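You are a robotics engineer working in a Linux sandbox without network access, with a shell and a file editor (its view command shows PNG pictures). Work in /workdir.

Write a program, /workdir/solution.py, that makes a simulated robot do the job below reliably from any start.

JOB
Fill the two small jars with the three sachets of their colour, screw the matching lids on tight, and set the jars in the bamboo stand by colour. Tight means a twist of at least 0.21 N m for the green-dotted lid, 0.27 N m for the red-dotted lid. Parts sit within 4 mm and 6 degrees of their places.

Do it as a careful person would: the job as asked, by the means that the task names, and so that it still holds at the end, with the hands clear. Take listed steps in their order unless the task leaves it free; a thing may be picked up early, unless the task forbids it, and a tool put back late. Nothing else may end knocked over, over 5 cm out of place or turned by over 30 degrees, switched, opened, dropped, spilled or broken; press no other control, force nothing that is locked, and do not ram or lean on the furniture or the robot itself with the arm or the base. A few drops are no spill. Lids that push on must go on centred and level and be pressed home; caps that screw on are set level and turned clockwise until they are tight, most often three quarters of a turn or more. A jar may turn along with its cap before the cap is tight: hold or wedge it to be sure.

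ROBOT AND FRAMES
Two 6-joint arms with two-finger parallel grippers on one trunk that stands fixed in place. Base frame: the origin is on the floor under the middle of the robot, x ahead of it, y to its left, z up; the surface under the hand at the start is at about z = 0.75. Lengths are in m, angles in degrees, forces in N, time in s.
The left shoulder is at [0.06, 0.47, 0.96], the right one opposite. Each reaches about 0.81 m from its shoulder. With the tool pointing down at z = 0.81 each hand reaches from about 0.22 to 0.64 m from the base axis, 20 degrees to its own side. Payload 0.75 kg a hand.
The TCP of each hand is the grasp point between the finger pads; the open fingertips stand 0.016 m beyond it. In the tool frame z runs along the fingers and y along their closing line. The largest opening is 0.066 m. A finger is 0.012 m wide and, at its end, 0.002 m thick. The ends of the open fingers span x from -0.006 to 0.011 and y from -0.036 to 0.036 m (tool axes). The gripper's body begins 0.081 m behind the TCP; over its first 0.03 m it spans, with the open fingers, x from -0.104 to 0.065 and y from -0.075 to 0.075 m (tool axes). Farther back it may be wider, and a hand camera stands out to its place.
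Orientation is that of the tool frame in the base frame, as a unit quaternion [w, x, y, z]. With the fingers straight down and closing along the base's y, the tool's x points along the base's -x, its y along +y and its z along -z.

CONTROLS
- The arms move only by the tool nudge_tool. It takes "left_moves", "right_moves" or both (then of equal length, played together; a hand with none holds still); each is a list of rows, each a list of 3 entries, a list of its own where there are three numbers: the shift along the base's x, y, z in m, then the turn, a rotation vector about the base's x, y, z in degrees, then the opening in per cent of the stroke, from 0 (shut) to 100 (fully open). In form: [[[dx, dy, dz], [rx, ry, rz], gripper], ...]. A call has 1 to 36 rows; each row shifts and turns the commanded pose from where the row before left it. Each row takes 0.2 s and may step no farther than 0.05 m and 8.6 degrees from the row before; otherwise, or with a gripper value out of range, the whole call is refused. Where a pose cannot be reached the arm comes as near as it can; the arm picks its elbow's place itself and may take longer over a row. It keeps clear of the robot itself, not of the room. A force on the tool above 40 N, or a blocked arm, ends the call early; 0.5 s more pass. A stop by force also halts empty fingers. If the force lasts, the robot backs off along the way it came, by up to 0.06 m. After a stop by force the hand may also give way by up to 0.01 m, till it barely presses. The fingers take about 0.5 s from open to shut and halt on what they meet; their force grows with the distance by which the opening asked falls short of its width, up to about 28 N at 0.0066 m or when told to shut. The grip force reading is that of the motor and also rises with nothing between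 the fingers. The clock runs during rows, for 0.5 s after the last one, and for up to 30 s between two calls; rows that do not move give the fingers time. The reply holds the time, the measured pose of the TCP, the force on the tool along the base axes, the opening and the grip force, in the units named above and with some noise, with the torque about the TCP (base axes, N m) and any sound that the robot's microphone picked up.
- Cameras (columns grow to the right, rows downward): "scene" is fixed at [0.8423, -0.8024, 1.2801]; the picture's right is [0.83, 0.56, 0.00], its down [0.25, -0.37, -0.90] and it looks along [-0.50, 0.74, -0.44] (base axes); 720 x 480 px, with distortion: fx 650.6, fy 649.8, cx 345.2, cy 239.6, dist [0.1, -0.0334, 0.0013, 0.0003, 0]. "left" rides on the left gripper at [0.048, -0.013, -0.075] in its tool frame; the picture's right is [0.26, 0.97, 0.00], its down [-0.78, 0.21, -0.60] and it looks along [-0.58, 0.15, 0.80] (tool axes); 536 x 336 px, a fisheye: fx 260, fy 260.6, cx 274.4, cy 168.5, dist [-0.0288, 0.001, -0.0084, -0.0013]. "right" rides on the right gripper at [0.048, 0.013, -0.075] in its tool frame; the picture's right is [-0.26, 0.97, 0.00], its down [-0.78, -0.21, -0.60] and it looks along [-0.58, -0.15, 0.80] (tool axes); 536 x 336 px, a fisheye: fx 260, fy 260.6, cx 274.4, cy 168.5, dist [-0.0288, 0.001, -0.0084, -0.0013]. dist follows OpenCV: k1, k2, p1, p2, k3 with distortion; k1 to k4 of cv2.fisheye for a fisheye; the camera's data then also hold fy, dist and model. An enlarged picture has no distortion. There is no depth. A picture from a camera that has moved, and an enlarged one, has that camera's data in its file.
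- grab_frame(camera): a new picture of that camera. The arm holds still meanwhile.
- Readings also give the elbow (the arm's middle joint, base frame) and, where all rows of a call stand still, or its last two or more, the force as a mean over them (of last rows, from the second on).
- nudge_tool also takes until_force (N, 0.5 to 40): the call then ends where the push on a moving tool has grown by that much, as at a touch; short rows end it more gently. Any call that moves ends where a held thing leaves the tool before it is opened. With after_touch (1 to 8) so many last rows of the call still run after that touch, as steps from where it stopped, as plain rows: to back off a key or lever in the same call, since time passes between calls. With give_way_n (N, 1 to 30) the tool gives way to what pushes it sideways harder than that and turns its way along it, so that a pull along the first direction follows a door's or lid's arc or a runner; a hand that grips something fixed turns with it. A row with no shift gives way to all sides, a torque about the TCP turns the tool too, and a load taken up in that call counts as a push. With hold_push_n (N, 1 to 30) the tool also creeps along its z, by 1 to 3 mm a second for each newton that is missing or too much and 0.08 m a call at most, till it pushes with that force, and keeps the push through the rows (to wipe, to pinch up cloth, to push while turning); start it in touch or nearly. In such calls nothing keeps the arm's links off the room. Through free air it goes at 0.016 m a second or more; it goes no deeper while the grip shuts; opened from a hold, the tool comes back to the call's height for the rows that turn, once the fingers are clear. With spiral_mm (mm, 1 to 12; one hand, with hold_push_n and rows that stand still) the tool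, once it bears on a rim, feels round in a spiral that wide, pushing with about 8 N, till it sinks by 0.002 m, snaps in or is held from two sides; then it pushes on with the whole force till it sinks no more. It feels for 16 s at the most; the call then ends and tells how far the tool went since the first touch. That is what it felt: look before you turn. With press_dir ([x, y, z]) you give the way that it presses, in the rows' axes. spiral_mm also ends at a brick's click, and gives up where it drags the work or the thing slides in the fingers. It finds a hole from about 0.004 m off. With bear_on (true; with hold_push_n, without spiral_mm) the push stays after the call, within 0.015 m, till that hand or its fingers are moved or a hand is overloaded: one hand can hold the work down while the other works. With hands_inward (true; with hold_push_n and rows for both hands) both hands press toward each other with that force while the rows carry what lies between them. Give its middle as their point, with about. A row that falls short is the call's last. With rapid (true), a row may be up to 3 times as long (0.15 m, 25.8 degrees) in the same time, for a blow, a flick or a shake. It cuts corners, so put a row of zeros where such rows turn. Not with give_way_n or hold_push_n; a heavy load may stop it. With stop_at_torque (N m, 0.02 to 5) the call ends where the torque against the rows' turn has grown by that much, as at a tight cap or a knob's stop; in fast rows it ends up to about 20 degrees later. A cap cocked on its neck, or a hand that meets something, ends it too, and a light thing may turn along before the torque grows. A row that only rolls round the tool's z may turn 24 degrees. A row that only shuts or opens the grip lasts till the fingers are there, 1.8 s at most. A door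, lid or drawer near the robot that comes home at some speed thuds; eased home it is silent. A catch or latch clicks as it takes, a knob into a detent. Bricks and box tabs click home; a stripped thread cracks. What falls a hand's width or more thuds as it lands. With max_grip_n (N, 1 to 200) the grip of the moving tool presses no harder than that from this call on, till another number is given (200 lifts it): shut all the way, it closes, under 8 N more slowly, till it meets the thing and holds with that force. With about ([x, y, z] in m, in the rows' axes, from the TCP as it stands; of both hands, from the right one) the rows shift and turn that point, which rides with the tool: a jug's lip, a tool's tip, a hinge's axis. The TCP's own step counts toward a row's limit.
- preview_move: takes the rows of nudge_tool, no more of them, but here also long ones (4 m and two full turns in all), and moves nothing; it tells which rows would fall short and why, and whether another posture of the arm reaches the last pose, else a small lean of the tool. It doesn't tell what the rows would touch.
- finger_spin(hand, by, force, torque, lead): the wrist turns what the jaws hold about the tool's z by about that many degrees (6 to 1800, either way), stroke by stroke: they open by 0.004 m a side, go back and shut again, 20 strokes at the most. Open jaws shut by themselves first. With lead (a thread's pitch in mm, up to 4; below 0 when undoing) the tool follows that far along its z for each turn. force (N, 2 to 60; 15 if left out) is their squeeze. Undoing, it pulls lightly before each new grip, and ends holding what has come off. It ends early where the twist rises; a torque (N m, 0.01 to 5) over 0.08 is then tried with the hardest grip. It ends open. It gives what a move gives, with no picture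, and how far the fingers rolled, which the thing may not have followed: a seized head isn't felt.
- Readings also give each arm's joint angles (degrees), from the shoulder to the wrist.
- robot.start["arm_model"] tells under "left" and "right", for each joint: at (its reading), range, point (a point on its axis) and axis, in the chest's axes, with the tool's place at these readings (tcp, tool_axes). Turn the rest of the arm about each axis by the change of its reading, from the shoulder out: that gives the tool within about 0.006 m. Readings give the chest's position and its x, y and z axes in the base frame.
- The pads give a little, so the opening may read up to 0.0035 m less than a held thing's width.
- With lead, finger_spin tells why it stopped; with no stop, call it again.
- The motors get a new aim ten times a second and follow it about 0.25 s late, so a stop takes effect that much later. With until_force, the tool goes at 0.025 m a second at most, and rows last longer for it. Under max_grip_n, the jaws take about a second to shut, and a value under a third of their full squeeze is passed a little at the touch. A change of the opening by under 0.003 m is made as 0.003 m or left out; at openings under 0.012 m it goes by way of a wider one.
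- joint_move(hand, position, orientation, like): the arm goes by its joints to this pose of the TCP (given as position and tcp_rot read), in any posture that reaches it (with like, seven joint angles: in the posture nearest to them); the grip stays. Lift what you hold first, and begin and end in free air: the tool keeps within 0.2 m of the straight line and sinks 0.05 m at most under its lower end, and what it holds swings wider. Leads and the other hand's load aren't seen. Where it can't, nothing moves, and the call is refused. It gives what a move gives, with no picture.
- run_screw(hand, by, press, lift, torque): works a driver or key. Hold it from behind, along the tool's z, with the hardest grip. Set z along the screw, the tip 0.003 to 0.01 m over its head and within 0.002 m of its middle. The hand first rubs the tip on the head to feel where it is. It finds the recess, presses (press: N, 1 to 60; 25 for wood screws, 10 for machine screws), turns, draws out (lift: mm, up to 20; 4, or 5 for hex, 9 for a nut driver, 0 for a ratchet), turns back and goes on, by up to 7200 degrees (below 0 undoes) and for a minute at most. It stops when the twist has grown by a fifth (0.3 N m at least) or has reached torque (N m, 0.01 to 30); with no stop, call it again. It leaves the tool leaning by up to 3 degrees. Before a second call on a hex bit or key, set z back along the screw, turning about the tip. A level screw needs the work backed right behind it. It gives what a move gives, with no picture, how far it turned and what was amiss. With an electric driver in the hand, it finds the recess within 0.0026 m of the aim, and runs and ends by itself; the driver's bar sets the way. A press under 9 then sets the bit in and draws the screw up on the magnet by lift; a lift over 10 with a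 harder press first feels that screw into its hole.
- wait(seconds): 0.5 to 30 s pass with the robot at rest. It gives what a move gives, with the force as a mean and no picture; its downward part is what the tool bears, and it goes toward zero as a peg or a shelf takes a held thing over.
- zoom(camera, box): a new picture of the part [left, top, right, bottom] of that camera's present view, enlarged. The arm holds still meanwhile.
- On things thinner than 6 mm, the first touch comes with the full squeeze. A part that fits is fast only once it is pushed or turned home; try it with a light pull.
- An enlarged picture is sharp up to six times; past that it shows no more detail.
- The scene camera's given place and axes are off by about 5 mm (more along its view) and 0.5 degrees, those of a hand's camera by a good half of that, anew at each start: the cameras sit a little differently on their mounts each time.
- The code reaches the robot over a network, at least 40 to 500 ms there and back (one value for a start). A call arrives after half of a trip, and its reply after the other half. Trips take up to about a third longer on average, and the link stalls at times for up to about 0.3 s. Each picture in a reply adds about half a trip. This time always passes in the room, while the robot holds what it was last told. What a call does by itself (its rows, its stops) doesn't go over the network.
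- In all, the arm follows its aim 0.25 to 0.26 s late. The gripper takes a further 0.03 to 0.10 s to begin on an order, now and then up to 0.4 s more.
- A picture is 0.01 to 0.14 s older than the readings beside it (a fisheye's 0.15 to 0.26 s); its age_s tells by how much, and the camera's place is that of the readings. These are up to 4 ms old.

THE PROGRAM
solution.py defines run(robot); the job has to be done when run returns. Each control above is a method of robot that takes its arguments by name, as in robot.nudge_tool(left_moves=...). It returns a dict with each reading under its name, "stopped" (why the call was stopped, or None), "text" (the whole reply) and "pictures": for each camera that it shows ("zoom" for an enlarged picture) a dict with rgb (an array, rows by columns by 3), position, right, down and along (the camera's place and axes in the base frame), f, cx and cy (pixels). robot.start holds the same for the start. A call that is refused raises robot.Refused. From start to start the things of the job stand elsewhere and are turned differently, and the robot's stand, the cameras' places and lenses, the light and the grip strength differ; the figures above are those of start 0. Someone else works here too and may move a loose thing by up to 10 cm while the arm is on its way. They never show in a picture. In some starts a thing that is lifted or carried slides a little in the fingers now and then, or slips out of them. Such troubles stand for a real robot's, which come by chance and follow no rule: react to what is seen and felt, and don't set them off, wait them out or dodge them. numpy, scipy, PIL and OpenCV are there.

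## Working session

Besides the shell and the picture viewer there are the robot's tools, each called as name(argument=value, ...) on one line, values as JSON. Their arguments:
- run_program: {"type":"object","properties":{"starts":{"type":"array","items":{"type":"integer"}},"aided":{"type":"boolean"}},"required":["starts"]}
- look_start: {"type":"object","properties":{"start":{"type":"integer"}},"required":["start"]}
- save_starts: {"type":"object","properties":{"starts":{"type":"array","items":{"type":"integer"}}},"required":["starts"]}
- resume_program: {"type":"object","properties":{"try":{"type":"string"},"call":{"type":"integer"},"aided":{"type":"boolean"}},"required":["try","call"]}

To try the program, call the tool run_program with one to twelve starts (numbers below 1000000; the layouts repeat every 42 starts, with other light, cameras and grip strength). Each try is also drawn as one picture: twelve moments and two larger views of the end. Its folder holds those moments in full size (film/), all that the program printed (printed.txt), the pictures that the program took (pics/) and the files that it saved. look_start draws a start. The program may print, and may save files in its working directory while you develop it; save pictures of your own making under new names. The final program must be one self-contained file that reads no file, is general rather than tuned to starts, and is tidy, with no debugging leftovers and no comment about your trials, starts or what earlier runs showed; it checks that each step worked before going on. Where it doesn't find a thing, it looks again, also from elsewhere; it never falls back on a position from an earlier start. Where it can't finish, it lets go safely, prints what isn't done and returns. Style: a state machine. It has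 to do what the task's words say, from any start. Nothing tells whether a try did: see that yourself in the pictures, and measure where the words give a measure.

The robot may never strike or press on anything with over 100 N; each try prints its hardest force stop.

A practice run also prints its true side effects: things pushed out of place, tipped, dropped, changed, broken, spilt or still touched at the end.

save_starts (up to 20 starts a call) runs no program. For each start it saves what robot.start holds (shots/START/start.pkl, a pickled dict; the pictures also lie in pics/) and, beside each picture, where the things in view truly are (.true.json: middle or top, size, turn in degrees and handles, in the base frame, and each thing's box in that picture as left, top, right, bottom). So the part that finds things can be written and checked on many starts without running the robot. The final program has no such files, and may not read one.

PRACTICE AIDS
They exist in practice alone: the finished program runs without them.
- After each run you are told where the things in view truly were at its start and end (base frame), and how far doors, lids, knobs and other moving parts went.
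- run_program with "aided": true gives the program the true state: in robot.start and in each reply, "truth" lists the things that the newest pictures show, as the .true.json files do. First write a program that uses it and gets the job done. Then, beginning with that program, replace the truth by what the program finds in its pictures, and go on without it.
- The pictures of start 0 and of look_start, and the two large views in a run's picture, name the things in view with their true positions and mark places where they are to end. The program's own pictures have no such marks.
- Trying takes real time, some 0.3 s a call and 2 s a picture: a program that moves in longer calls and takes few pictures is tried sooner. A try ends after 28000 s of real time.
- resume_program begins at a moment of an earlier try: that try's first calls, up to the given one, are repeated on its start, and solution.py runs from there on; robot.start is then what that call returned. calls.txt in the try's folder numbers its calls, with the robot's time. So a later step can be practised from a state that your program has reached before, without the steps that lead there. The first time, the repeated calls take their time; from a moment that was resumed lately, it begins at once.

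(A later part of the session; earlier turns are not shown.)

```bash
cd /workdir && cat src/50_plans.py src/55_scout.py
```

```text
# ---------------------------------------------------------------- plans

def side_grip(height, pitch):
    """The tool's pose in the frame of a jar that it holds from the side."""
    return frame((-0.006, 0, height), tool_axes(0, pitch * DEG))


LEVEL_GRIPS = [(0, side_grip(0.085, 84)), (0.6, side_grip(0.092, 84))]
ANY_GRIPS = LEVEL_GRIPS + [(4, side_grip(0.09, 70)), (8, side_grip(0.09, 55))]
LID_GRIP = frame(Z * 0.0205, tool_axes(0))
SACHET_GRIPS = [frame(Z * 0.11, tool_axes(0, pitch * DEG)) for pitch in (30, 22, 38, 14, 46)]
SACHET_OPENING = 0.024

# While it is filled the jar leans away from the right hand, so that the sachets stack on its lower wall.
# A station is a frame at the jar's foot: x along the sachets' width, y toward that wall, z along the jar.
STATION_LEAN, STATION_TO_JAR = 24 * DEG, turn(Z * 110 * DEG)


class Planner:
    """Chooses ways, grips and places that keep the arms clear of the room and of their own limits."""

    TABLE_TOP = (Body(box((0.2, -0.8, TABLE - 0.1), (1.0, 0.8, TABLE))), frame())

    def __init__(self, scene):
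        self.scene, self.table = scene, None
        self.left, self.right = scene.arms

    def room(self, *left_out):
        return self.scene.solids(*self.scene.arms, *left_out)

    def clutter(self, solids):
        return self.table.cost(solids) if self.table else 0.0

    def pose_costs(self, arm, tools, room, opening, load=()):
        """The costs of taking up these tool poses. load lists solids in the tool's frame."""
        postures = [arm.joints_for(tool) for tool in tools]
        yield sum(arm.strain(q) for q in postures)
        for q, tool in zip(postures, tools):
            solids = arm.solids(q, opening) + [(body, tool @ held) for body, held in load]
            yield self.clutter(solids)
            yield sum(crowding(min(gap(solid, other) for solid in solids)) for other in room)

    def route(self, arm, goal):
        """Joint angles, one a row, that lead through free air to a pose: up, across and down."""
        start, room = arm.pose, self.scene.solids(arm) + [self.TABLE_TOP]
        load = [(thing.body, thing.held) for thing in self.scene.held_by(arm)]
        jars = [thing for thing in self.scene.held_by(arm) if isinstance(thing, Jar)]

        def moving(q):
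            solids = arm.solids(q)
            return solids + [(body, solids[0][1] @ held) for body, held in load]

        def gaps(solids):
            return np.array([min(gap(solid, other, 0.025) for solid in solids) for other in room])

        def rows(height, across):
            path = [arm.joints]
            over_start, over_goal = (shifted(pose, Z * max(0, height - pose[2, 3])) for pose in (start, goal))
            path += arm.line(path[-1], over_start) if height > start[2, 3] else []
            path += across(path[-1], over_goal)
            return np.array(path + (arm.line(path[-1], goal) if height > goal[2, 3] else []))

        def costs(option):
            yield 6 * option[0] + 0.5 * (option[1] == arm.arc)
            path = rows(*option)
            yield 0.01 * len(path) + 50 * (length(path[-1] - arm.joints_for(goal)) > DEG)
            yield max(0, max(map(arm.strain, path)) - strain_at_ends)
            yield UNFIT * any(tilt(arm.tool_at(q) @ jar.held) > 45 * DEG for jar in jars for q in path)
            worst = np.zeros(len(room) + 1)
            for solids in map(moving, np.concatenate([path[1:], (path[1:] + path[:-1]) / 2])):
                now = [crowding(margin) * (margin < allowed) for margin, allowed in zip(gaps(solids), at_ends)]
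                now = np.maximum(worst, now + [self.clutter(solids) - clutter_at_ends])
                yield (now - worst).sum()
                worst = now

        ends = moving(arm.joints), moving(arm.joints_for(goal))
        at_ends = np.minimum(gaps(ends[0]), np.maximum(gaps(ends[1]), 3 * MM)) - MM
        clutter_at_ends = max(map(self.clutter, ends))
        strain_at_ends = min(max(arm.strain(arm.joints), arm.strain(arm.joints_for(goal))), UNFIT / 2)
        heights = min(start[2, 3], goal[2, 3]) + np.arange(0, 0.32, 0.03)
        best, _ = cheapest(itertools.product(heights, (arm.line, arm.arc)), costs)
        require(best, f"the {arm.side} arm has no free way")
        return list(rows(*best)[1:])

    def rest(self, arm):
        """A pose out of the other arm's way."""
        yaw = np.sign(arm.shoulder[1]) * -45 * DEG
        return frame(arm.shoulder + level(yaw) * 0.24 + Z * 0.06, tool_axes(yaw))

    def lookouts(self, arm):
        """Poses from which a hand's camera overlooks its side of the table."""
        for reach, inward, pitch in ((0.3, 40, -5), (0.3, 55, 20), (0.24, 15, -10), (0.24, 15, 20), (0.3, 70, 0), (0.36, 55, 35)):
            yaw = np.sign(arm.shoulder[1]) * -inward * DEG
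            yield frame(arm.shoulder + level(yaw) * reach + Z * 0.06, tool_axes(yaw, pitch * DEG))

    def viewpoint(self, arm, point, distance, yaw, pitch, slant):
        """The tool pose that has a point in view at a slant to the fingers, or None if it isn't free."""
        axes = tool_axes(yaw, pitch)
        ray = axes @ (-np.sin(slant), 0, np.cos(slant))
        tool = frame(point - ray * distance - axes @ (arm.mount[:3, 3] * (1, 0, 1)), axes)
        load = [(thing.body, thing.held) for thing in self.scene.held_by(arm)]
        return tool if sum(self.pose_costs(arm, [tool], self.scene.solids(arm), arm.opening, load)) < 2 else None

    def side_hold(self, arm, place, room, grips):
        """The best tool pose for holding a jar at a place from the side, and its cost."""
        def tool(aside, grip):
            return frame(place[:3, 3], rot(Z * (arm.bearing(place[:3, 3]) + aside))) @ grip[1]

        def costs(option):
            yield option[1][0] + (option[0] / (35 * DEG)) ** 2
            hold = tool(*option)
            yield arm.wobble(hold)
            yield from self.pose_costs(arm, [hold, backed(hold), shifted(backed(hold), Z * 0.08)], room, STROKE)

        best, cost = cheapest(itertools.product(np.arange(-70, 71, 7) * DEG, grips), costs)
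        return best and tool(*best), cost

    def lid_hold(self, lid, room):
        """The best tool pose for picking up a lid, and its cost."""
        def tool(aside):
            return on_table(lid.at(0), self.right.bearing(lid.at(0)) + aside) @ LID_GRIP

        def costs(aside):
            yield (aside / (120 * DEG)) ** 2
            yield from self.pose_costs(self.right, [tool(aside), backed(tool(aside), 0.06)], room, STROKE)

        best, cost = cheapest(np.arange(-150, 151, 15) * DEG, costs)
        return None if best is None else tool(best), cost

    def wound_back(self, point):
        """A lid's pose at a point from which the right wrist can turn it farthest clockwise."""
        return frame(point, rot(Z * (self.right.bearing(point) + 150 * DEG)))

    def sachet_hold(self, sachet):
        """The tool pose for taking a sachet from the rack, with the hand on its own side."""
        flipped = sachet.pose[:3, 0] @ level(self.left.bearing(sachet.at(0))) < 0
        pose = sachet.pose @ turn(Z * np.pi * flipped)

        def cost(grip):
            tools = [shifted(pose @ grip, Z * lift) for lift in (0, 0.14)]
            return self.left.wobble(tools[0]) / 4 + sum(self.pose_costs(self.left, tools, [], SACHET_OPENING))

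        return pose @ min(SACHET_GRIPS, key=cost)

    @staticmethod
    def jar_view(grip):
        """Where in a station the left hand holds its sachet while its camera looks at the jar."""
        return np.array([-max(0.055, 0.26 * np.tan(np.pi - tilt(grip)) - 0.07), 0, 0.165])

    def station(self, jar):
        """Where the right hand holds a jar for the left one to fill it."""
        room = self.room()
        picks = [self.sachet_hold(sachet) for sachet in self.scene.held_by(self.scene.rack) if sachet.colour == jar.colour]
        grips = [grip for grip in SACHET_GRIPS if any(abs(tilt(grip) - tilt(pick)) < 3 * DEG for pick in picks)] or SACHET_GRIPS[:1]
        picking = [solid for pick in picks for lift in (0, 0.07, 0.14)
                   for solid in self.left.solids(self.left.joints_for(shifted(pick, Z * lift)), SACHET_OPENING)]

        def pose(x, y, height, yaw):
            return frame((x, y, TABLE + height), rot(Z * yaw) @ rot(-X * STATION_LEAN))

        def costs(option):
            yield 12 * option[2] + ((option[3] + 40 * DEG) / (40 * DEG)) ** 2 + 3 * abs(option[1] + 0.06)
            station = pose(*option)
            hold = station @ STATION_TO_JAR @ inverse(jar.held)
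            fills = [station @ foot @ grip for grip in grips for foot in (
                frame(Z * 0.045), frame(Z * 0.134), frame(Z * 0.17, rot(-Y * 15 * DEG)), frame(self.jar_view(grip)))]
            holding = self.right.solids(self.right.joints_for(hold)) + [(jar.body, station)]
            yield 2 * (self.table.room_at(station[:3, 3]) < Jar.RADIUS)
            yield 2 * self.left.wobble(fills[1]) + self.right.wobble(hold) / 4
            yield from self.pose_costs(self.right, [hold], room, None, [(jar.body, jar.held)])
            yield from self.pose_costs(self.left, fills, room + holding[:2], SACHET_OPENING)
            yield 2 * crowding(min(gap(solid, other) for solid in holding for other in picking) - 0.01) if picks else 0

        options = grid(np.arange(0.27, 0.5, 0.04), np.arange(-0.22, 0.1, 0.04), (0.035, 0.07, 0.15),
                       np.arange(-55, 21, 15) * DEG)
        best, _ = cheapest(options, costs)
        require(best is not None, "there is no room for filling the " + jar.name)
        return pose(*best)

    def places(self, jar, costs, *left_out):
        """The best place on the bare table to set a jar down, and its cost. costs(place, room) rates one."""
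        room = self.room(jar, *left_out)
        points = grid(np.arange(0.24, 0.7, 0.015), np.arange(-0.6, 0.2, 0.015))

        def all_costs(place):
            yield crowding(2 * (self.table.room_at(place[:3, 3]) - Jar.RADIUS))
            rating = costs(place, room)
            yield next(rating)
            yield sum(crowding(1.5 * gap((jar.body, place), other)) for other in room)
            yield from rating
            yield self.side_hold(self.right, place, room, [(0, inverse(jar.held))] if jar.holder else LEVEL_GRIPS)[1]

        return cheapest(map(on_table, points[self.table.room_at(points) > Jar.RADIUS]), all_costs)

    def capping_costs(self, jar, place, room):
        """The costs of screwing a jar's lid on at a place, with the left hand steadying the jar."""
        turning = frame(place[:3, 3] + Z * (Jar.LID_SET + 0.04), tool_axes(self.right.bearing(place[:3, 3])))
        reaching = frame(place[:3, 3], rot(Z * self.left.bearing(place[:3, 3]))) @ LEVEL_GRIPS[0][1]
        yield (sum(arm.strain(arm.joints_for(tool)) for arm, tool in ((self.right, turning), (self.left, reaching)))
               + self.right.wobble(shifted(turning, -Z * 0.02)))
        hold, cost = self.side_hold(self.left, place, room, LEVEL_GRIPS)
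        yield cost
        lid = self.scene.lids[jar.colour]
        if not lid.holder:
            steadying = self.left.solids(self.left.joints_for(hold), 2 * Jar.RADIUS) + [(jar.body, place)]
            yield self.lid_hold(lid, [solid for solid in room if solid[0] is not Lid.body or apart(solid[1], lid.pose) > MM] + steadying)[1]

    def capping_place(self, jar, *left_out):
        return self.places(jar, functools.partial(self.capping_costs, jar), *left_out)

    def parking_place(self, jar):
        """A place where a jar is in nobody's way."""
        scene = self.scene
        lids = [lid for lid in scene.lids.values() if not lid.holder]
        others = [other for other in scene.jars.values() if other is not jar and not other.holder]

        def costs(place, room):
            crowded = [apart(place, lid.pose) - 0.065 for lid in lids]
            crowded += [apart(place, scene.stand.well(colour)) - 0.06 for colour in COLOURS]
            yield (sum(crowding(margin / 2.5) for margin in crowded)
                   + 25 * max(0, 0.92 - length(place[:2, 3] - self.left.shoulder[:2])))
            for other in others:
                room = self.room(jar, other) + [(jar.body, place)]
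                yield self.side_hold(self.right, other.pose, room, ANY_GRIPS)[1]

        return self.places(jar, costs)

    def easiest(self, jars):
        return min(jars, key=lambda jar: self.side_hold(self.right, jar.pose, self.room(jar), LEVEL_GRIPS)[1])

    def next_to_cap(self, jars):
        """The jar to go on with, and whether it can be capped where it stands or has to be moved."""
        ready, cost = cheapest(jars, lambda jar: self.capping_costs(jar, jar.pose, self.room(jar)))
        if cost < 20:
            return ready, True
        jar = self.easiest(jars)
        other, = set(self.scene.jars.values()) - {jar}
        moved = self.capping_place(jar)[1]
        cleared = self.capping_place(jar, other)[1] + 12 if moved > 12 else UNFIT
        if ready and cost < min(moved, cleared) + 12:
            return ready, True
        return jar if moved <= cleared else other, False

    def next_to_stand(self, jars):
        """The jar to begin with, so that neither is in the way of the other."""
        def costs(order):
            yield 6 * (not order[0].holder)
            poses = {jar: jar.pose for jar in self.scene.jars.values()}
            for jar in order:
                room = self.room(*poses) + [(other.body, pose) for other, pose in poses.items() if other is not jar]
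                poses[jar] = self.scene.stand.well(jar.colour)
                for place in [poses[jar]] + [jar.pose] * (not jar.holder):
                    yield self.side_hold(self.right, place, room, ANY_GRIPS)[1]

        order, _ = cheapest(itertools.permutations(jars), costs)
        return order[0] if order else None


# ---------------------------------------------------------------- looking about

class Scout:
    """Takes the hand cameras about to find the things and to keep track of them."""

    # A view is (how far the hand is turned outward, its pitch, the distance, the angle between the fingers and the ray).
    VIEWS = ((0, 5, 0.30, 14), (45, 15, 0.29, 14), (-25, 15, 0.29, 14), (0, 35, 0.30, 14), (25, -10, 0.27, 14),
             (40, 35, 0.30, 14), (-20, -10, 0.27, 14), (0, 50, 0.30, 14), (70, 10, 0.29, 14), (15, 25, 0.38, 14),
             (15, 55, 0.4, 14))
    VIEWS_PAST_LID = ((-110, 20, 0.28, 8), (-60, 20, 0.28, 8), (0, 25, 0.28, 8), (-60, 35, 0.3, 8), (0, 40, 0.32, 8))

    def __init__(self, scene, plan):
        self.scene, self.plan = scene, plan
        self.wide_views, self.knows_fingers = [], set()

    def travel(self, arm, goal):
        if arm.miss(goal) > 3 * MM:
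            arm.follow(self.plan.route(arm, goal))

    def withdraw(self, arm):
        self.travel(arm, self.plan.rest(arm))

    def look(self, arm):
        self.wide_views.append((arm, arm.look()))
        return self.wide_views[-1][1]

    def look_round(self, arm, point, count, views=VIEWS):
        """Take a hand's camera to one free viewpoint of a point after another."""
        for aside, pitch, distance, slant in views:
            yaw = arm.bearing(point) + np.sign(arm.shoulder[1]) * aside * DEG
            tool = self.plan.viewpoint(arm, point, distance, yaw, pitch * DEG, slant * DEG)
            if count and tool is not None and tool[2, 3] > TABLE + 0.16:
                self.travel(arm, tool)
                count -= 1
                yield

    def search(self, arm, things):
        """Look over the table from one lookout after another till the things are found."""
        for lookout in self.plan.lookouts(arm):
            if not any(thing.is_missed for thing in things):
                break
            self.travel(arm, lookout)
            picture = self.look(arm)
            if arm not in self.knows_fingers and self.scene.sight_fingertips(arm):
                self.knows_fingers.add(arm)
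            for thing in things:
                if thing.is_missed and thing.found:
                    self.scene.sight(arm, thing, 0.012)
            for thing in things:
                if thing.is_missed:
                    picture.pose = arm.camera_at(picture.joints)
                    self.scene.discover(arm, picture, thing)

    def check(self, arm, thing, views=VIEWS):
        """Measure a thing from a good viewpoint, and tell whether it is still about where it was."""
        return any(self.scene.sight(arm, thing, 0.012) for _ in self.look_round(arm, thing.at(thing.eye_level), 3, views))

    def finds_in_pocket(self, arm, sachet):
        """Whether a sachet that has got away from the fingers is back in its pocket."""
        last_known, votes = sachet.pose, np.zeros(3)
        self.scene.put_in_pocket(sachet)
        for _ in self.look_round(arm, sachet.at(0.08), 3):
            votes += self.scene.colour_votes(arm, arm.look(), sachet)
        is_there = votes[COLOURS.index(sachet.colour)] > 0.35 * votes[2]
        if not is_there:
            self.scene.put_down(sachet, last_known)
        return is_there

    def calibrate(self, arm, things):
        """Seeing the same things from several sides reveals the errors of an arm's readings."""
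        for _ in self.look_round(arm, np.mean([thing.at(0.02) for thing in things[:3]], 0), 5):
            self.look(arm)
            for thing in self.scene.loose:
                if thing.found and (thing in things or thing is self.scene.stand):
                    self.scene.sight(arm, thing, 0.025)

    def read_colours(self, arm):
        """Tell the sachets' colours from the arm's wide pictures."""
        votes = np.zeros((len(self.scene.sachets), 3))
        for _, picture in [view for view in self.wide_views if view[0] is arm][-5:]:
            picture.pose = arm.camera_at(picture.joints)
            votes += [self.scene.colour_votes(arm, picture, sachet) for sachet in self.scene.sachets]
        greenness = (votes[:, 0] - votes[:, 1]) / (votes[:, 2] + 0.01)
        require(np.sum(greenness > 0.1) == np.sum(greenness < -0.1) == 3, "the sachets' colours aren't plain")
        for sachet, value in zip(self.scene.sachets, greenness):
            sachet.colour = "green" if value > 0 else "red"
```

```bash
cd /workdir && cat src/60_job.py
```

```text
# ---------------------------------------------------------------- the job

class Job:
    """A state machine: each state does one step, checks it and returns the next state."""

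    MOST_STEPS, MOST_TROUBLES = 150, 7

    # How far toward the jar's lower wall the first, second and third sachet go, in its mouth and farther down.
    STACKING = ((-0.001, 0.004), (-0.003, 0.001), (-0.0065, -0.007))

    # A sachet goes in corner first. Its way, as (shift along its width, height of its foot, lean in degrees):
    WAY_IN = ((0.003, 0.137, -15), (-0.003, 0.131, -15), (-0.002, 0.124, -12), (0, 0.110, 0))

    def __init__(self, robot):
        self.robot, self.scene = robot, Scene(robot)
        self.plan = Planner(self.scene)
        self.scout = Scout(self.scene, self.plan)
        self.left, self.right = self.scene.arms
        self.jars = list(self.scene.jars.values())
        self.jar = self.sachet = None
        self.tight, self.troubles = set(), 0

    def run(self):
        state = self.survey
        for _ in range(self.MOST_STEPS):
            try:
                state = state()
            except (Trouble, self.robot.Refused) as trouble:
                print(f"{state.__name__}: {trouble}")
                self.troubles += 1
                state = self.recover if self.troubles < self.MOST_TROUBLES else None
            if state is None:
                break
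        self.finish()

    # -- what is left to do

    def sachets_for(self, jar):
        return [sachet for sachet in self.scene.sachets if sachet.colour in (jar.colour, None) and sachet.holder is not jar]

    def unfilled(self):
        return [jar for jar in self.jars if self.sachets_for(jar)]

    def uncapped(self):
        return [jar for jar in self.jars if jar not in self.tight]

    def unplaced(self):
        return [jar for jar in self.jars if jar.holder is not self.scene.stand]

    # -- steps that several states share

    def reach_round(self, arm, thing, tool, distance=0.045):
        """Bring the open fingers round a thing, after a last look at it from close by."""
        expected = thing.at(tool[2, 3] - thing.at(0)[2])
        height = tool[2, 3] - thing.at(0)[2]
        self.scout.travel(arm, backed(tool, distance))
        require(self.scene.track(arm, thing), f"the {thing.name} isn't where it was")
        tool = shifted(tool, thing.at(height) - expected)
        arm.settle(backed(tool, distance), 1.5 * MM)
        arm.settle(tool)

    def shut_on(self, arm, thing):
        arm.set_grip(0, thing.grip_force)
        require(self.feels(arm, thing), f"the {arm.side} hand hasn't got the {thing.name}")

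    @staticmethod
    def feels(arm, thing):
        return -4 * MM < arm.opening - thing.width < 2 * MM

    def check_hold(self, arm, thing):
        require(self.feels(arm, thing) and self.scene.track(arm, thing), f"the {thing.name} has slipped out")
        require(not isinstance(thing, Jar) or self.sits_well(thing), f"the {thing.name} has slid in the fingers")

    @staticmethod
    def sits_well(jar):
        tool = inverse(jar.held)
        return tool[2, 3] < 0.104 and length(tool[:2, 3]) < 0.014 and tilt(tool) > 86 * DEG

    def sticks_out(self, low, high):
        """Whether the right camera sees a sachet in the middle of the held jar's mouth, between two heights."""
        points = grid(np.linspace(-0.011, 0.011, 7), [0], np.linspace(low, high, 9))
        station = self.jar.pose @ inverse(STATION_TO_JAR)
        return self.scene.colour_share(self.right, self.jar.colour, apply(station, points)) > 0.22

    def let_go(self, arm):
        """Open a hand and back it off the way it points."""
        arm.set_grip(max(arm.opening + 0.012, SACHET_OPENING))
        arm.move(backed(arm.pose, 0.05), touching=True)

    def put_back(self, arm):
        """Set what a hand holds down where it was taken from, and let go."""
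        for thing in self.scene.held_by(arm):
            tool = thing.taken_from @ inverse(thing.held)
            if arm.miss(tool) > 0.01:
                over = shifted(tool, Z * (0.055 if isinstance(thing, Sachet) else 0.02))
                self.scout.travel(arm, over)
                arm.settle(over, 1.5 * MM)
            arm.move(shifted(tool, -Z * 3 * MM), speed=0.03, touching=True)
            self.scene.put_down(thing, thing.pose)
        if arm.grip == 0:
            self.let_go(arm)

    @staticmethod
    def seat(arm, tool, within):
        """Lower a hand to a pose. If its load lands on a rim, feel round under a light press till it sinks in."""
        arm.move(tool, speed=0.02, touching=True)
        rim, bias = arm.pose[2, 3] - tool[2, 3], np.zeros(3)
        if rim < within:
            return True
        for feeler in [Z * 0, *ring(5) * 1.5 * MM, *ring(9) * 3 * MM]:
            aim = shifted(tool, feeler + Z * (rim - 5 * MM))
            arm.move(shifted(aim, bias), speed=0.02, touching=True)
            miss = difference(aim, arm.pose)[:3]
            if -miss[2] < 3 * MM:
                arm.move(shifted(tool, feeler), speed=0.02, touching=True)
                if arm.pose[2, 3] - tool[2, 3] < within:
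                    return True
            bias = np.clip(bias + 0.6 * miss * (1, 1, 0), -4 * MM, 4 * MM)
        return False

    # -- states

    def survey(self):
        scene, scout = self.scene, self.scout
        for arm, other, things in ((self.right, self.left, scene.loose[:-1]), (self.left, self.right, [scene.rack])):
            scout.withdraw(other)
            scout.search(arm, things)
            require(any(thing.found for thing in things), f"the {things[0].name} isn't found")
            scout.calibrate(arm, [thing for thing in things if thing.found])
        scout.read_colours(self.left)
        scout.search(self.left, scene.loose)
        for thing in scene.loose:
            require(thing.found, f"the {thing.name} isn't found")
        self.plan.table = TableMap(scene, scout.wide_views)
        return self.choose_step

    def choose_step(self):
        """Both jars are filled, then both are capped, then both go into the stand."""
        for thing in self.scene.held_by(self.right):
            self.jar = self.scene.jars[thing.colour]
            if isinstance(thing, Lid):
                return self.steady_jar
            return self.present_jar if thing in self.unfilled() else self.put_jar
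        if self.unfilled():
            waiting = [self.scene.jars[sachet.colour] for sachet in self.scene.held_by(self.left)]
            self.jar = self.plan.easiest(waiting or self.unfilled())
        elif self.uncapped():
            self.jar, ready = self.plan.next_to_cap(self.uncapped())
            if ready:
                return self.steady_jar
        elif self.unplaced():
            self.jar = self.plan.next_to_stand(self.unplaced())
        else:
            return self.inspect
        return self.take_jar

    def take_jar(self):
        right, jar = self.right, self.jar
        self.scout.withdraw(self.left)
        right.set_grip(STROKE)
        if not self.uncapped():
            require(self.scout.check(right, self.scene.stand), "the stand isn't where it was")
        tool, _ = self.plan.side_hold(right, jar.pose, self.plan.room(jar), LEVEL_GRIPS if self.unfilled() else ANY_GRIPS)
        require(tool is not None, f"there is no room to grip the {jar.name}")
        self.reach_round(right, jar, tool)
        self.shut_on(right, jar)
        self.scene.put_in_hand(jar, right)
        right.move(shifted(right.pose, Z * 0.025), touching=True)
        self.check_hold(right, jar)
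        return self.choose_step

    def present_jar(self):
        station = self.plan.station(self.jar)
        self.scout.travel(self.right, station @ STATION_TO_JAR @ inverse(self.jar.held))
        self.check_hold(self.right, self.jar)
        return self.pick_sachet

    def pick_sachet(self):
        left = self.left
        for self.sachet in self.scene.held_by(left):
            return self.insert_sachet
        self.sachet = self.sachets_for(self.jar)[0]
        left.set_grip(SACHET_OPENING)
        require(self.scout.check(left, self.scene.rack), "the rack isn't where it was")
        tool = self.plan.sachet_hold(self.sachet)
        self.scout.travel(left, shifted(tool, Z * 0.04))
        left.settle(shifted(tool, Z * 0.04), 1.5 * MM)
        left.settle(tool)
        self.shut_on(left, self.sachet)
        self.scene.put_in_hand(self.sachet, left)
        left.move(shifted(left.pose, Z * 0.055), touching=True)
        require(self.feels(left, self.sachet), "the sachet hasn't come along")
        return self.insert_sachet

    def insert_sachet(self):
        left, right, jar, sachet, scene = self.left, self.right, self.jar, self.sachet, self.scene
        in_mouth, farther_down = self.STACKING[3 - len(self.sachets_for(jar))]

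        def tool(along, height, lean, aside=in_mouth):
            foot = frame((along, aside, height), rot(Y * lean * DEG))
            return jar.pose @ inverse(STATION_TO_JAR) @ foot @ inverse(sachet.held)

        def is_down_to(height):
            return (inverse(jar.pose) @ sachet.pose)[2, 3] < height + 5 * MM

        self.scout.travel(left, tool(self.plan.jar_view(inverse(sachet.held))[0], 0.165, 0))
        require(self.feels(left, sachet), "the sachet has slipped out")
        self.check_hold(right, jar)
        scene.sight(left, jar)
        for _ in range(3):
            along, _, lean = self.WAY_IN[0]
            left.move(tool(along, 0.168, lean), speed=0.12)
            require(self.feels(left, sachet) and scene.track(right, sachet), "the sachet isn't seen over the jar")
            left.settle(tool(along, 0.15, lean), 1.2 * MM, speed=0.04)
            left.move(*(tool(*point) for point in self.WAY_IN), speed=0.025, touching=True)
            if is_down_to(self.WAY_IN[-1][1]) and self.sticks_out(0.14, 0.17):
                left.move(tool(0, 0.095, 0, farther_down), tool(0, 0.045, 0, farther_down), speed=0.04, touching=True)
                if is_down_to(0.045):
                    break
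            left.move(tool(0, 0.16, 0), touching=True)
            self.check_hold(right, jar)
        else:
            raise Trouble("the sachet doesn't go into the jar")
        require(self.feels(left, sachet), "the sachet has slipped out")
        left.set_grip(0.02)
        clear = tool(0, 0.11, 0, farther_down)
        scene.put(sachet, jar, frame(), scene.FIXED)
        left.move(clear, touching=True)
        return self.sink_sachet

    def sink_sachet(self):
        """A sachet that is wedged in the neck is pushed down with the fingertips."""
        left, jar = self.left, self.jar
        if self.sticks_out(0.126, 0.142):
            over = left.pose
            left.set_grip(0)
            left.move(shifted(over, jar.at(Jar.HEIGHT + 0.008) - over[:3, 3]), over, speed=0.03, touching=True)
            left.set_grip(0.02)
            require(not self.sticks_out(0.126, 0.142), f"a sachet sticks out of the {jar.name}")
        return self.pick_sachet if self.sachets_for(jar) else self.put_jar

    def put_jar(self):
        """Set the held jar where it is needed next."""
        right, jar, scene = self.right, self.jar, self.scene
        self.scout.withdraw(self.left)
        require(self.feels(right, jar) and scene.track(right, jar), f"the {jar.name} has slipped out")
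        place = None
        if not self.uncapped() and self.plan.next_to_stand(self.unplaced()) is jar:
            return self.stand_jar
        if not self.unfilled() and jar in self.uncapped():
            place, _ = self.plan.capping_place(jar)
        if place is None:
            place, _ = self.plan.parking_place(jar)
        require(place is not None, f"there is no room to set the {jar.name} down")
        place = self.hover(place, 0.012)
        self.lower(place)
        scene.put_down(jar, jar.pose)
        self.let_go(right)
        require(scene.sight(right, jar), f"the {jar.name} doesn't stand where it was put")
        return self.choose_step

    def hover(self, place, height):
        """Carry the jar to a height over a place. Gives the place, turned the way the jar faces."""
        right, jar = self.right, self.jar
        tool, _ = self.plan.side_hold(right, place, self.plan.room(jar), [(0, inverse(jar.held))])
        require(tool is not None, f"there is no room for the hand with the {jar.name}")
        place = tool @ jar.held
        self.scout.travel(right, shifted(tool, Z * (height + 0.01)))
        require(self.feels(right, jar) and self.scene.track(right, jar), f"the {jar.name} has slipped out")
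        right.settle(shifted(place, Z * height) @ inverse(jar.held), 1.5 * MM)
        return place

    def lower(self, place, beyond=0.004):
        """Lower the jar till it bears on something. Gives how high over the place that is."""
        self.right.move(shifted(place, -Z * beyond) @ inverse(self.jar.held), speed=0.025, touching=True)
        return self.jar.at(0)[2] - place[2, 3]

    def steady_jar(self):
        left, jar = self.left, self.jar
        self.scout.withdraw(self.right)
        left.set_grip(STROKE)
        tool, _ = self.plan.side_hold(left, jar.pose, self.plan.room(jar), LEVEL_GRIPS)
        require(tool is not None, f"there is no room to steady the {jar.name}")
        self.reach_round(left, jar, tool)
        self.shut_on(left, jar)
        self.scene.loosen(jar, self.scene.STANDING / 20)
        require(self.scene.sight(left, jar), f"the {jar.name} isn't seen in the hand")
        return self.set_lid if self.scene.lids[jar.colour].holder is self.right else self.pick_lid

    def pick_lid(self):
        right, lid = self.right, self.scene.lids[self.jar.colour]
        right.set_grip(STROKE)
        if lid.holder:
            tool = self.plan.wound_back(lid.at(0)) @ LID_GRIP
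        else:
            tool, _ = self.plan.lid_hold(lid, self.scene.solids(right, lid))
            require(tool is not None, f"there is no room to grip the {lid.name}")
        self.reach_round(right, lid, tool, 0.04)
        self.shut_on(right, lid)
        if lid.holder:
            return self.screw_lid
        self.scene.put_in_hand(lid, right)
        right.move(shifted(right.pose, Z * 0.03), touching=True)
        self.check_hold(right, lid)
        return self.set_lid

    def set_lid(self):
        right, jar, scene = self.right, self.jar, self.scene
        lid = scene.lids[jar.colour]
        require(self.scout.check(right, jar, Scout.VIEWS_PAST_LID), f"the {jar.name} isn't seen")
        self.check_hold(right, lid)

        def tool(height):
            return self.plan.wound_back(jar.at(Jar.LID_SET + height)) @ inverse(lid.held)

        self.scout.travel(right, tool(0.03))
        self.check_hold(right, lid)
        right.settle(tool(0.014), 0.6 * MM)
        if not self.seat(right, tool(-0.002), 7.5 * MM):
            right.move(tool(0.03), touching=True)
            raise Trouble(f"the {lid.name} hasn't gone over the neck")
        return self.screw_lid

    def screw_lid(self):
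        right, jar, scene = self.right, self.jar, self.scene
        lid = scene.lids[jar.colour]
        scene.put(lid, jar, frame(Z * Jar.LID_HOME), np.r_[0.5 * MM, 0.5 * MM, MM, [0.7 * DEG] * 3])
        for _ in range(3):
            if self.twist_stroke(Lid.TIGHT[jar.colour]):
                break
            right.set_grip(STROKE)
            right.send([right.at_rest(right.joints)])
            right.follow(right.roll_to(-150 * DEG))
            self.shut_on(right, lid)
        else:
            raise Trouble(f"the {lid.name} doesn't get tight")
        right.send([right.at_rest(right.joints)])
        self.let_go(right)
        scene.loosen(jar, scene.STANDING / 8)
        scene.sight(self.left, jar)
        require(scene.sight(right, lid), f"the {lid.name} isn't seen on its jar")
        self.tight.add(jar)
        self.let_go(self.left)
        scene.sight(self.left, jar)
        return self.choose_step

    def twist_stroke(self, needed):
        """Turn the lid as far as the wrist goes, under a light press. Tells whether it has become tight."""
        right, running, twists = self.right, [], []
        command = shifted(right.at_rest(right.joints), -Z * 0.007)
        while right.joints[5] < 155 * DEG:
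            free = np.median(running) if len(running) > 2 else 0.09
            step = (3 if twists and twists[-1] > free + 0.07 else 12) * DEG
            command = shifted(command, -Z * 0.0036 * step / (2 * np.pi)) @ turn(Z * step)
            right.send([command])
            twists.append(right.torque[2])
            running += twists[-1:] * bool(twists[-1] < 0.17)
            if any(len(twists) >= count and min(twists[-count:]) > free + needed + spare for count, spare in ((2, 0.12), (5, 0.05))):
                return True
        return False

    def stand_jar(self):
        right, jar, scene = self.right, self.jar, self.scene
        place = self.hover(scene.stand.well(jar.colour), 0.03)
        in_doubt = False
        for _ in self.scout.look_round(self.left, place[:3, 3] + Z * 0.05, 3):
            if scene.shown(self.left, scene.stand)[1] > 0.3:
                in_doubt = not scene.sight(self.left, scene.stand)
                if not in_doubt and scene.sight(self.left, jar):
                    break
        require(not in_doubt, "the stand isn't where it was")
        place = frame(scene.stand.well(jar.colour)[:3, 3], place[:3, :3])
        right.settle(shifted(place, Z * 0.026) @ inverse(jar.held), 0.7 * MM)
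        if not self.seat(right, shifted(place, Z * 0.007) @ inverse(jar.held), 5.5 * MM):
            right.move(shifted(place, Z * 0.03) @ inverse(jar.held), touching=True)
            raise Trouble(f"the {jar.name} hasn't gone into its well")
        self.lower(place)
        scene.put(jar, scene.stand, inverse(scene.stand.pose) @ place, np.r_[MM, MM, 0.3 * MM, 0.2 * DEG, 0.2 * DEG, 0.2])
        self.let_go(right)
        require(scene.sight(right, jar), f"the {jar.name} doesn't stand in its well")
        return self.choose_step

    def inspect(self):
        """A last look at both jars."""
        scene = self.scene
        self.scout.withdraw(self.left)
        for jar in self.jars:
            scene.loosen(jar, scene.STANDING / 20)
            if not (self.scout.check(self.right, scene.lids[jar.colour])
                    and apart(jar.pose, scene.stand.well(jar.colour)) < 6 * MM):
                scene.put_down(jar, jar.pose)
                raise Trouble(f"the {jar.name} has left its well")
        return None

    def recover(self):
        """See what the hands still hold, take the empty ones away and find the things on the table anew."""
        scene = self.scene
        for arm in scene.arms:
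            for thing in scene.held_by(arm):
                if abs(arm.opening / thing.width - 0.9) > 0.3 or not (thing is self.sachet or scene.track(arm, thing)):
                    scene.put_down(thing, thing.pose)
            if all(thing is self.jar and not self.sits_well(thing) for thing in scene.held_by(arm)):
                self.put_back(arm)
        if not self.plan.table:
            return self.survey
        for thing in scene.loose:
            thing.is_missed = not thing.holder
        return self.find_again

    def find_again(self):
        scene = self.scene
        self.scout.withdraw(self.left)
        for arm in (self.right, self.left):
            if not scene.held_by(arm):
                self.scout.search(arm, scene.loose)
                self.scout.withdraw(arm)
        for thing in scene.loose:
            if thing.is_missed and scene.held_by(self.right):
                self.put_back(self.right)
                return self.recover
            require(not thing.is_missed, f"the {thing.name} isn't found")
        for sachet in scene.sachets:
            if not sachet.holder:
                require(self.scout.finds_in_pocket(self.left, sachet), "a sachet is lost")
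        return self.choose_step

    def finish(self):
        """Put down whatever is still held, take the hands away and tell what isn't done."""
        for arm, step in itertools.product(self.scene.arms, (self.put_back, self.scout.withdraw)):
            try:
                step(arm)
            except (Trouble, self.robot.Refused) as trouble:
                print(f"finish: {trouble}")
        for jars, what in ((self.unfilled(), "filled"), (self.uncapped(), "capped"), (self.unplaced(), "in the stand")):
            for jar in jars:
                print(f"Not done: the {jar.name} isn't {what}.")


def run(robot):
    Job(robot).run()
```

```bash
cd /workdir && cat src/dev.py devdata.py tr.sh lg.sh pk.py edit.py
```

```text
# ---- development only
import pickle, sys, traceback, time
np.set_printoptions(suppress=True, linewidth=200, precision=1)
class Tap:
    def __init__(s, robot):
        s._r = robot; s.start = robot.start; s.Refused = robot.Refused; s.log = []; s.npic = 3
    def __getattr__(s, name):
        f = getattr(s._r, name)
        def g(**k):
            r = f(**k)
            s.log.append((name, k, {a: ({c: {x: y for x, y in p.items() if x != 'rgb'} for c, p in b.items()} if a == 'pictures' else b) for a, b in r.items()}))
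            return r
        return g
    def save(s):
        pickle.dump(s.log, open('log.pkl', 'wb'))
        pickle.dump({k: v for k, v in s.start.items()}, open('start.pkl', 'wb'))
TAP = None
def N(): return '#%d' % len(TAP.log) if TAP else ''
def dev_run(robot, body):
    import contextlib
    global TAP
    TAP = Tap(robot)
    with open('out.txt', 'w') as f, contextlib.redirect_stdout(f):
        try: body(TAP)
        except BaseException: traceback.print_exc(file=f); print(traceback.format_exc()[-300:], file=sys.stderr)
        finally: TAP.save()
def pz(p): return '%s y%.0f t%.1f' % (p[:3, 3] * 1000 - [0, 0, 750], heading(p[:3, 0]) / DEG, tilt(p) / DEG)
def wrap_method(cls, name):
    def deco(f):
        old = getattr(cls, name)
        setattr(cls, name, lambda self, *a, **k: f(old, self, *a, **k))
    return deco
LAST = {}
@wrap_method(Sighting, '__init__')
def _(old, self, *a, **k):
    old(self, *a, **k); LAST['s'] = self
@wrap_method(Scene, 'sight')
def _(old, self, arm, thing, *a, **k):
    LAST['s'] = None; before = thing.pose; r = old(self, arm, thing, *a, **k); s = LAST['s']
    if s is not None:
        print('   ', N(), 'sight', arm.side[0], thing.name, 'OK' if r else 'NO', 'cov %.2f odd %.1f' % (s.cover, getattr(s, 'oddness', -1)), 'saw', (s.pose[:3, 3] - before[:3, 3]) * 1000, 'now', pz(thing.pose), true_of(TAP.log[-1][2], thing))
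        SEEN.append((len(TAP.log), arm.side, thing.name, before, s.pose, s.picture.pose, bool(r)))
    return r
SEEN = []
@wrap_method(Scene, 'sight_fingertips')
def _(old, self, arm):
    r = old(self, arm); print('   ', N(), 'tips', arm.side, r, '%.2f' % LAST['s'].cover, arm.errors[6:9] * 1000); return r
@wrap_method(Arm, 'settle')
def _(old, self, goal, *a, **k):
    n = len(TAP.log)
    try: old(self, goal, *a, **k)
    finally:
        d = difference(self.pose, goal); print('   ', N(), 'settle', self.side[0], len(TAP.log) - n, 'calls', d[:3] * 1000, d[3:] / DEG, 'q', np.round(self.joints / DEG))
def true_of(reply, thing):
    key = {'stand': 'stand', 'rack': 'rack'}.get(thing.name) or ('sachet' if isinstance(thing, Sachet) else 'small jar' if isinstance(thing, Jar) else thing.name)
    mid = {Stand: 0.012, Rack: 0.025, Sachet: 0.06, Jar: 0.067, Lid: 0.008}[type(thing)]
    T = reply.get('truth'); T = T.get('things', T) if isinstance(T, dict) else T
    c = [t for t in T or [] if key in t['name'] and (key == 'rack' or 'rack' not in t['name']) and 'centre' in t]
    if not c: return ''
    t = min(c, key=lambda t: length(np.array(t['centre']) - thing.at(mid)))
    return 'ERR %s tilt %s/%.1f' % ((thing.at(mid) - t['centre']) * 1000, t.get('tilt'), tilt(thing.pose) / DEG)
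@wrap_method(Job, 'sticks_out')
def _(old, self, *a):
    r = old(self, *a); print('   ', N(), 'sticks_out', a, r); return r
PEEKS = []
def traced(name):
    def f(old, self):
        print(N(), name, self.jar.name if self.jar else '', 't %.0f' % self.right.reading['time_s'], 'open %.1f %.1f' % (self.left.opening * 1000, self.right.opening * 1000), flush=True)
        STATES.append((len(TAP.log), name, pickle.dumps(snapshot(self))))
        return old(self)
    old = getattr(Job, name); g = lambda self: f(old, self); g.__name__ = name; setattr(Job, name, g)
def snapshot(job):
    sc = job.scene; M = sc.arms + sc.things
    return dict(state=sc.state, doubt=sc.doubt, things=[(t.anchor, M.index(t.holder) if t.holder else None, t.colour) for t in sc.things],
                arms=[(a.joints, a.command, a.grip, a.lag, a.lag_doubt) for a in sc.arms], jar=job.jar and job.jar.colour,
                sachet=job.sachet and sc.sachets.index(job.sachet), tight=[j.colour for j in job.tight])
STATES = []
for _n in 'survey choose_step take_jar present_jar pick_sachet insert_sachet sink_sachet put_jar steady_jar pick_lid set_lid screw_lid stand_jar inspect recover find_again finish'.split(): traced(_n)
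@wrap_method(Arm, 'move')
def _(old, self, *goals, **k):
    old(self, *goals, **k)
    if k.get('touching'):
        d = difference(self.pose, goals[-1]); print('   ', N(), 'touch', self.side[0], d[:3] * 1000, d[3:] / DEG, 'F', self.reading[self.side + '_force'])
@wrap_method(Job, 'twist_stroke')
def _(old, self, needed):
    n = len(TAP.log); h = self.right.pose[2, 3]
    try: return old(self, needed)
    finally: print('   ', N(), 'twist', [(round(r['right_joint angles'][-1]), r['right_wrist_torque'][2]) for _, _, r in TAP.log[n:]][-8:], 'sank %.1f' % ((h - self.right.pose[2, 3]) * 1000), 'open', self.right.opening, self.left.opening)
def dump_truth(job):
    r = job.robot.grab_frame(camera='scene'); T = r.get('truth'); T = T.get('things', T) if isinstance(T, dict) else T
    for t in T or []:
        if 'centre' in t and any(k in t['name'] for k in ('jar', 'lid', 'sachet')): print('      TRUE', t['name'][:18], np.round(np.array(t['centre']) * 1000 - [0, 0, 750]), t.get('yaw'), t.get('tilt'))
@wrap_method(Job, 'recover')
def _(old, self):
    dump_truth(self); return old(self)
Job.recover.__name__ = 'recover'
def body(robot):
    job = Job(robot)
    try: job.run()
    finally:
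        print('cpu', time.process_time(), 't', job.right.reading['time_s'])
        pickle.dump(dict(seen=SEEN, peeks=PEEKS, states=STATES, table=job.plan.table and job.plan.table.__dict__), open('survey.pkl', 'wb'))
        print('troubles', job.troubles, 'left', len(job.unfilled()), len(job.uncapped()), len(job.unplaced()), file=sys.stderr)
def run(robot): dev_run(robot, body)
from lib import *
import pickle,glob,json
np.set_printoptions(suppress=True,linewidth=220,precision=1)
class Rb: pass
def load(run):
    """robot stub, dict call no. -> (camera, data dict with path, last readings), log"""
    r=Rb(); r.start=pickle.load(open(run+'/start.pkl','rb')); log=pickle.load(open(run+'/log.pkl','rb'))
    files=sorted(glob.glob(run+'/pics/*.png'),key=lambda f:int(f.split('/')[-1].split('_')[0]))[3:]; pics={}; fi=0; last=r.start
    for i,(n,k,rep) in enumerate(log):
        if 'left_position' in rep: last=rep
        for c,p in (rep.get('pictures') or {}).items():
            pics[i+1]=(k.get('camera'),dict(p,path=files[fi],kind=n),last); fi+=1
    return r,pics,log
def pic(scene,entry):
    cam,d,last=entry; d=dict(d,rgb=cv2.imread(d['path'])[...,::-1])
    for a in scene.arms: a._read(last)
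    if cam=='scene': return None,Picture(d)
    a=scene.arms[cam=='right']; return a,a._picture(d)
def image(p): return np.ascontiguousarray(p.rgb[...,::-1].astype(np.uint8))
def draw(p,thing,pose,im=None,col=(255,0,255),view=None):
    im=image(p) if im is None else im
    for k,pts,o in thing.outline(apply(inverse(pose),p.eye)):
        if len(pts):
            pts=apply(pose,pts)
            if view: pts=pts[view(pts)]
            for u in p.pixels(pts): cv2.circle(im,(int(u[0]*16),int(u[1]*16)),16,col,-1,cv2.LINE_AA,4)
    return im
def tile(ims,cols,path='tmp/m.png',scale=1.0,labels=None):
    ims=[cv2.resize(i,None,fx=scale,fy=scale,interpolation=cv2.INTER_AREA) for i in ims]; h=max(i.shape[0] for i in ims); w=max(i.shape[1] for i in ims)
    out=np.zeros((h*-(-len(ims)//cols),w*cols,3),np.uint8)
    for n,i in enumerate(ims):
        if labels: cv2.putText(i,str(labels[n]),(3,14),0,0.5,(0,255,255),1)
        out[n//cols*h:n//cols*h+i.shape[0],n%cols*w:n%cols*w+i.shape[1]]=i
    cv2.imwrite(path,out)
def pz(p): return '%s y%.1f t%.1f' % (p[:3, 3] * 1000 - [0, 0, 750], heading(p[:3, 0]) / DEG, tilt(p) / DEG)
def restore(run, call):
    """job at the last state begun at or before this call, with the arms' readings of that call"""
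    r,pics,log=load('runs/'+run); job=Job(r); sc=job.scene; S=pickle.load(open('runs/'+run+'/survey.pkl','rb'))
    n,name,snap=[s for s in S['states'] if s[0]<=call][-1]; snap=pickle.loads(snap); M=sc.arms+sc.things
    sc.state[:]=snap['state']; sc.doubt=snap['doubt']
    for t,(a,h,c) in zip(sc.things,snap['things']): t.anchor,t.holder,t.colour=a,(M[h] if h is not None else None),c; t.is_missed=False
    for a,(j,c,g,l,d) in zip(sc.arms,snap['arms']): a.joints,a.command,a.grip,a.lag,a.lag_doubt=j,c,g,l,d
    last=[rep for _,_,rep in log[:call] if 'left_position' in rep][-1]
    for a in sc.arms: a._read(last)
    job.jar=snap['jar'] and sc.jars[snap['jar']]; job.sachet=None if snap['sachet'] is None else sc.sachets[snap['sachet']]; job.tight={sc.jars[c] for c in snap['tight']}
    if S['table']: job.plan.table=TableMap.__new__(TableMap); job.plan.table.__dict__.update(S['table'])
    return job,pics,log
#!/bin/bash
# troubles of a run batch
for d in runs/$1_*; do echo "== $d $(tail -1 $d/out.txt | cut -c1-60)"; grep -B${2:-1} -E "^[a-z_]+: " $d/out.txt | grep -v '^--' | sed 's/  */ /g' | cut -c1-150 | head -${3:-6}; done
#!/bin/bash
# log lines of run $1 between calls $2 and $3
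awk -v a=$2 -v b=$3 '{ if (match($0,/#[0-9]+/)) n=substr($0,RSTART+1,RLENGTH-1)+0; if (n>=a && n<=b) print }' runs/$1/out.txt | sed 's/  */ /g; s/\[ /[/g' | cut -c1-${4:-150}
import sys
from devdata import *
ims=[];lab=[]
for a in sys.argv[2:]:
    run,ids=a.split(':'); r,pics,log=load('runs/'+run)
    for i in map(int,ids.split(',')): ims.append(cv2.imread(pics[i][1]['path'])); lab.append(run[4:]+' %d'%i)
n=len(ims); tile(ims,min(n,4),scale=float(sys.argv[1]),labels=lab)
def sub(f,a,b,n=1):
    f='src/'+[x for x in __import__('os').listdir('src') if x.startswith(f)][0]
    s=open(f).read(); assert s.count(a)==n,(f,s.count(a),a); open(f,'w').write(s.replace(a,b))
```

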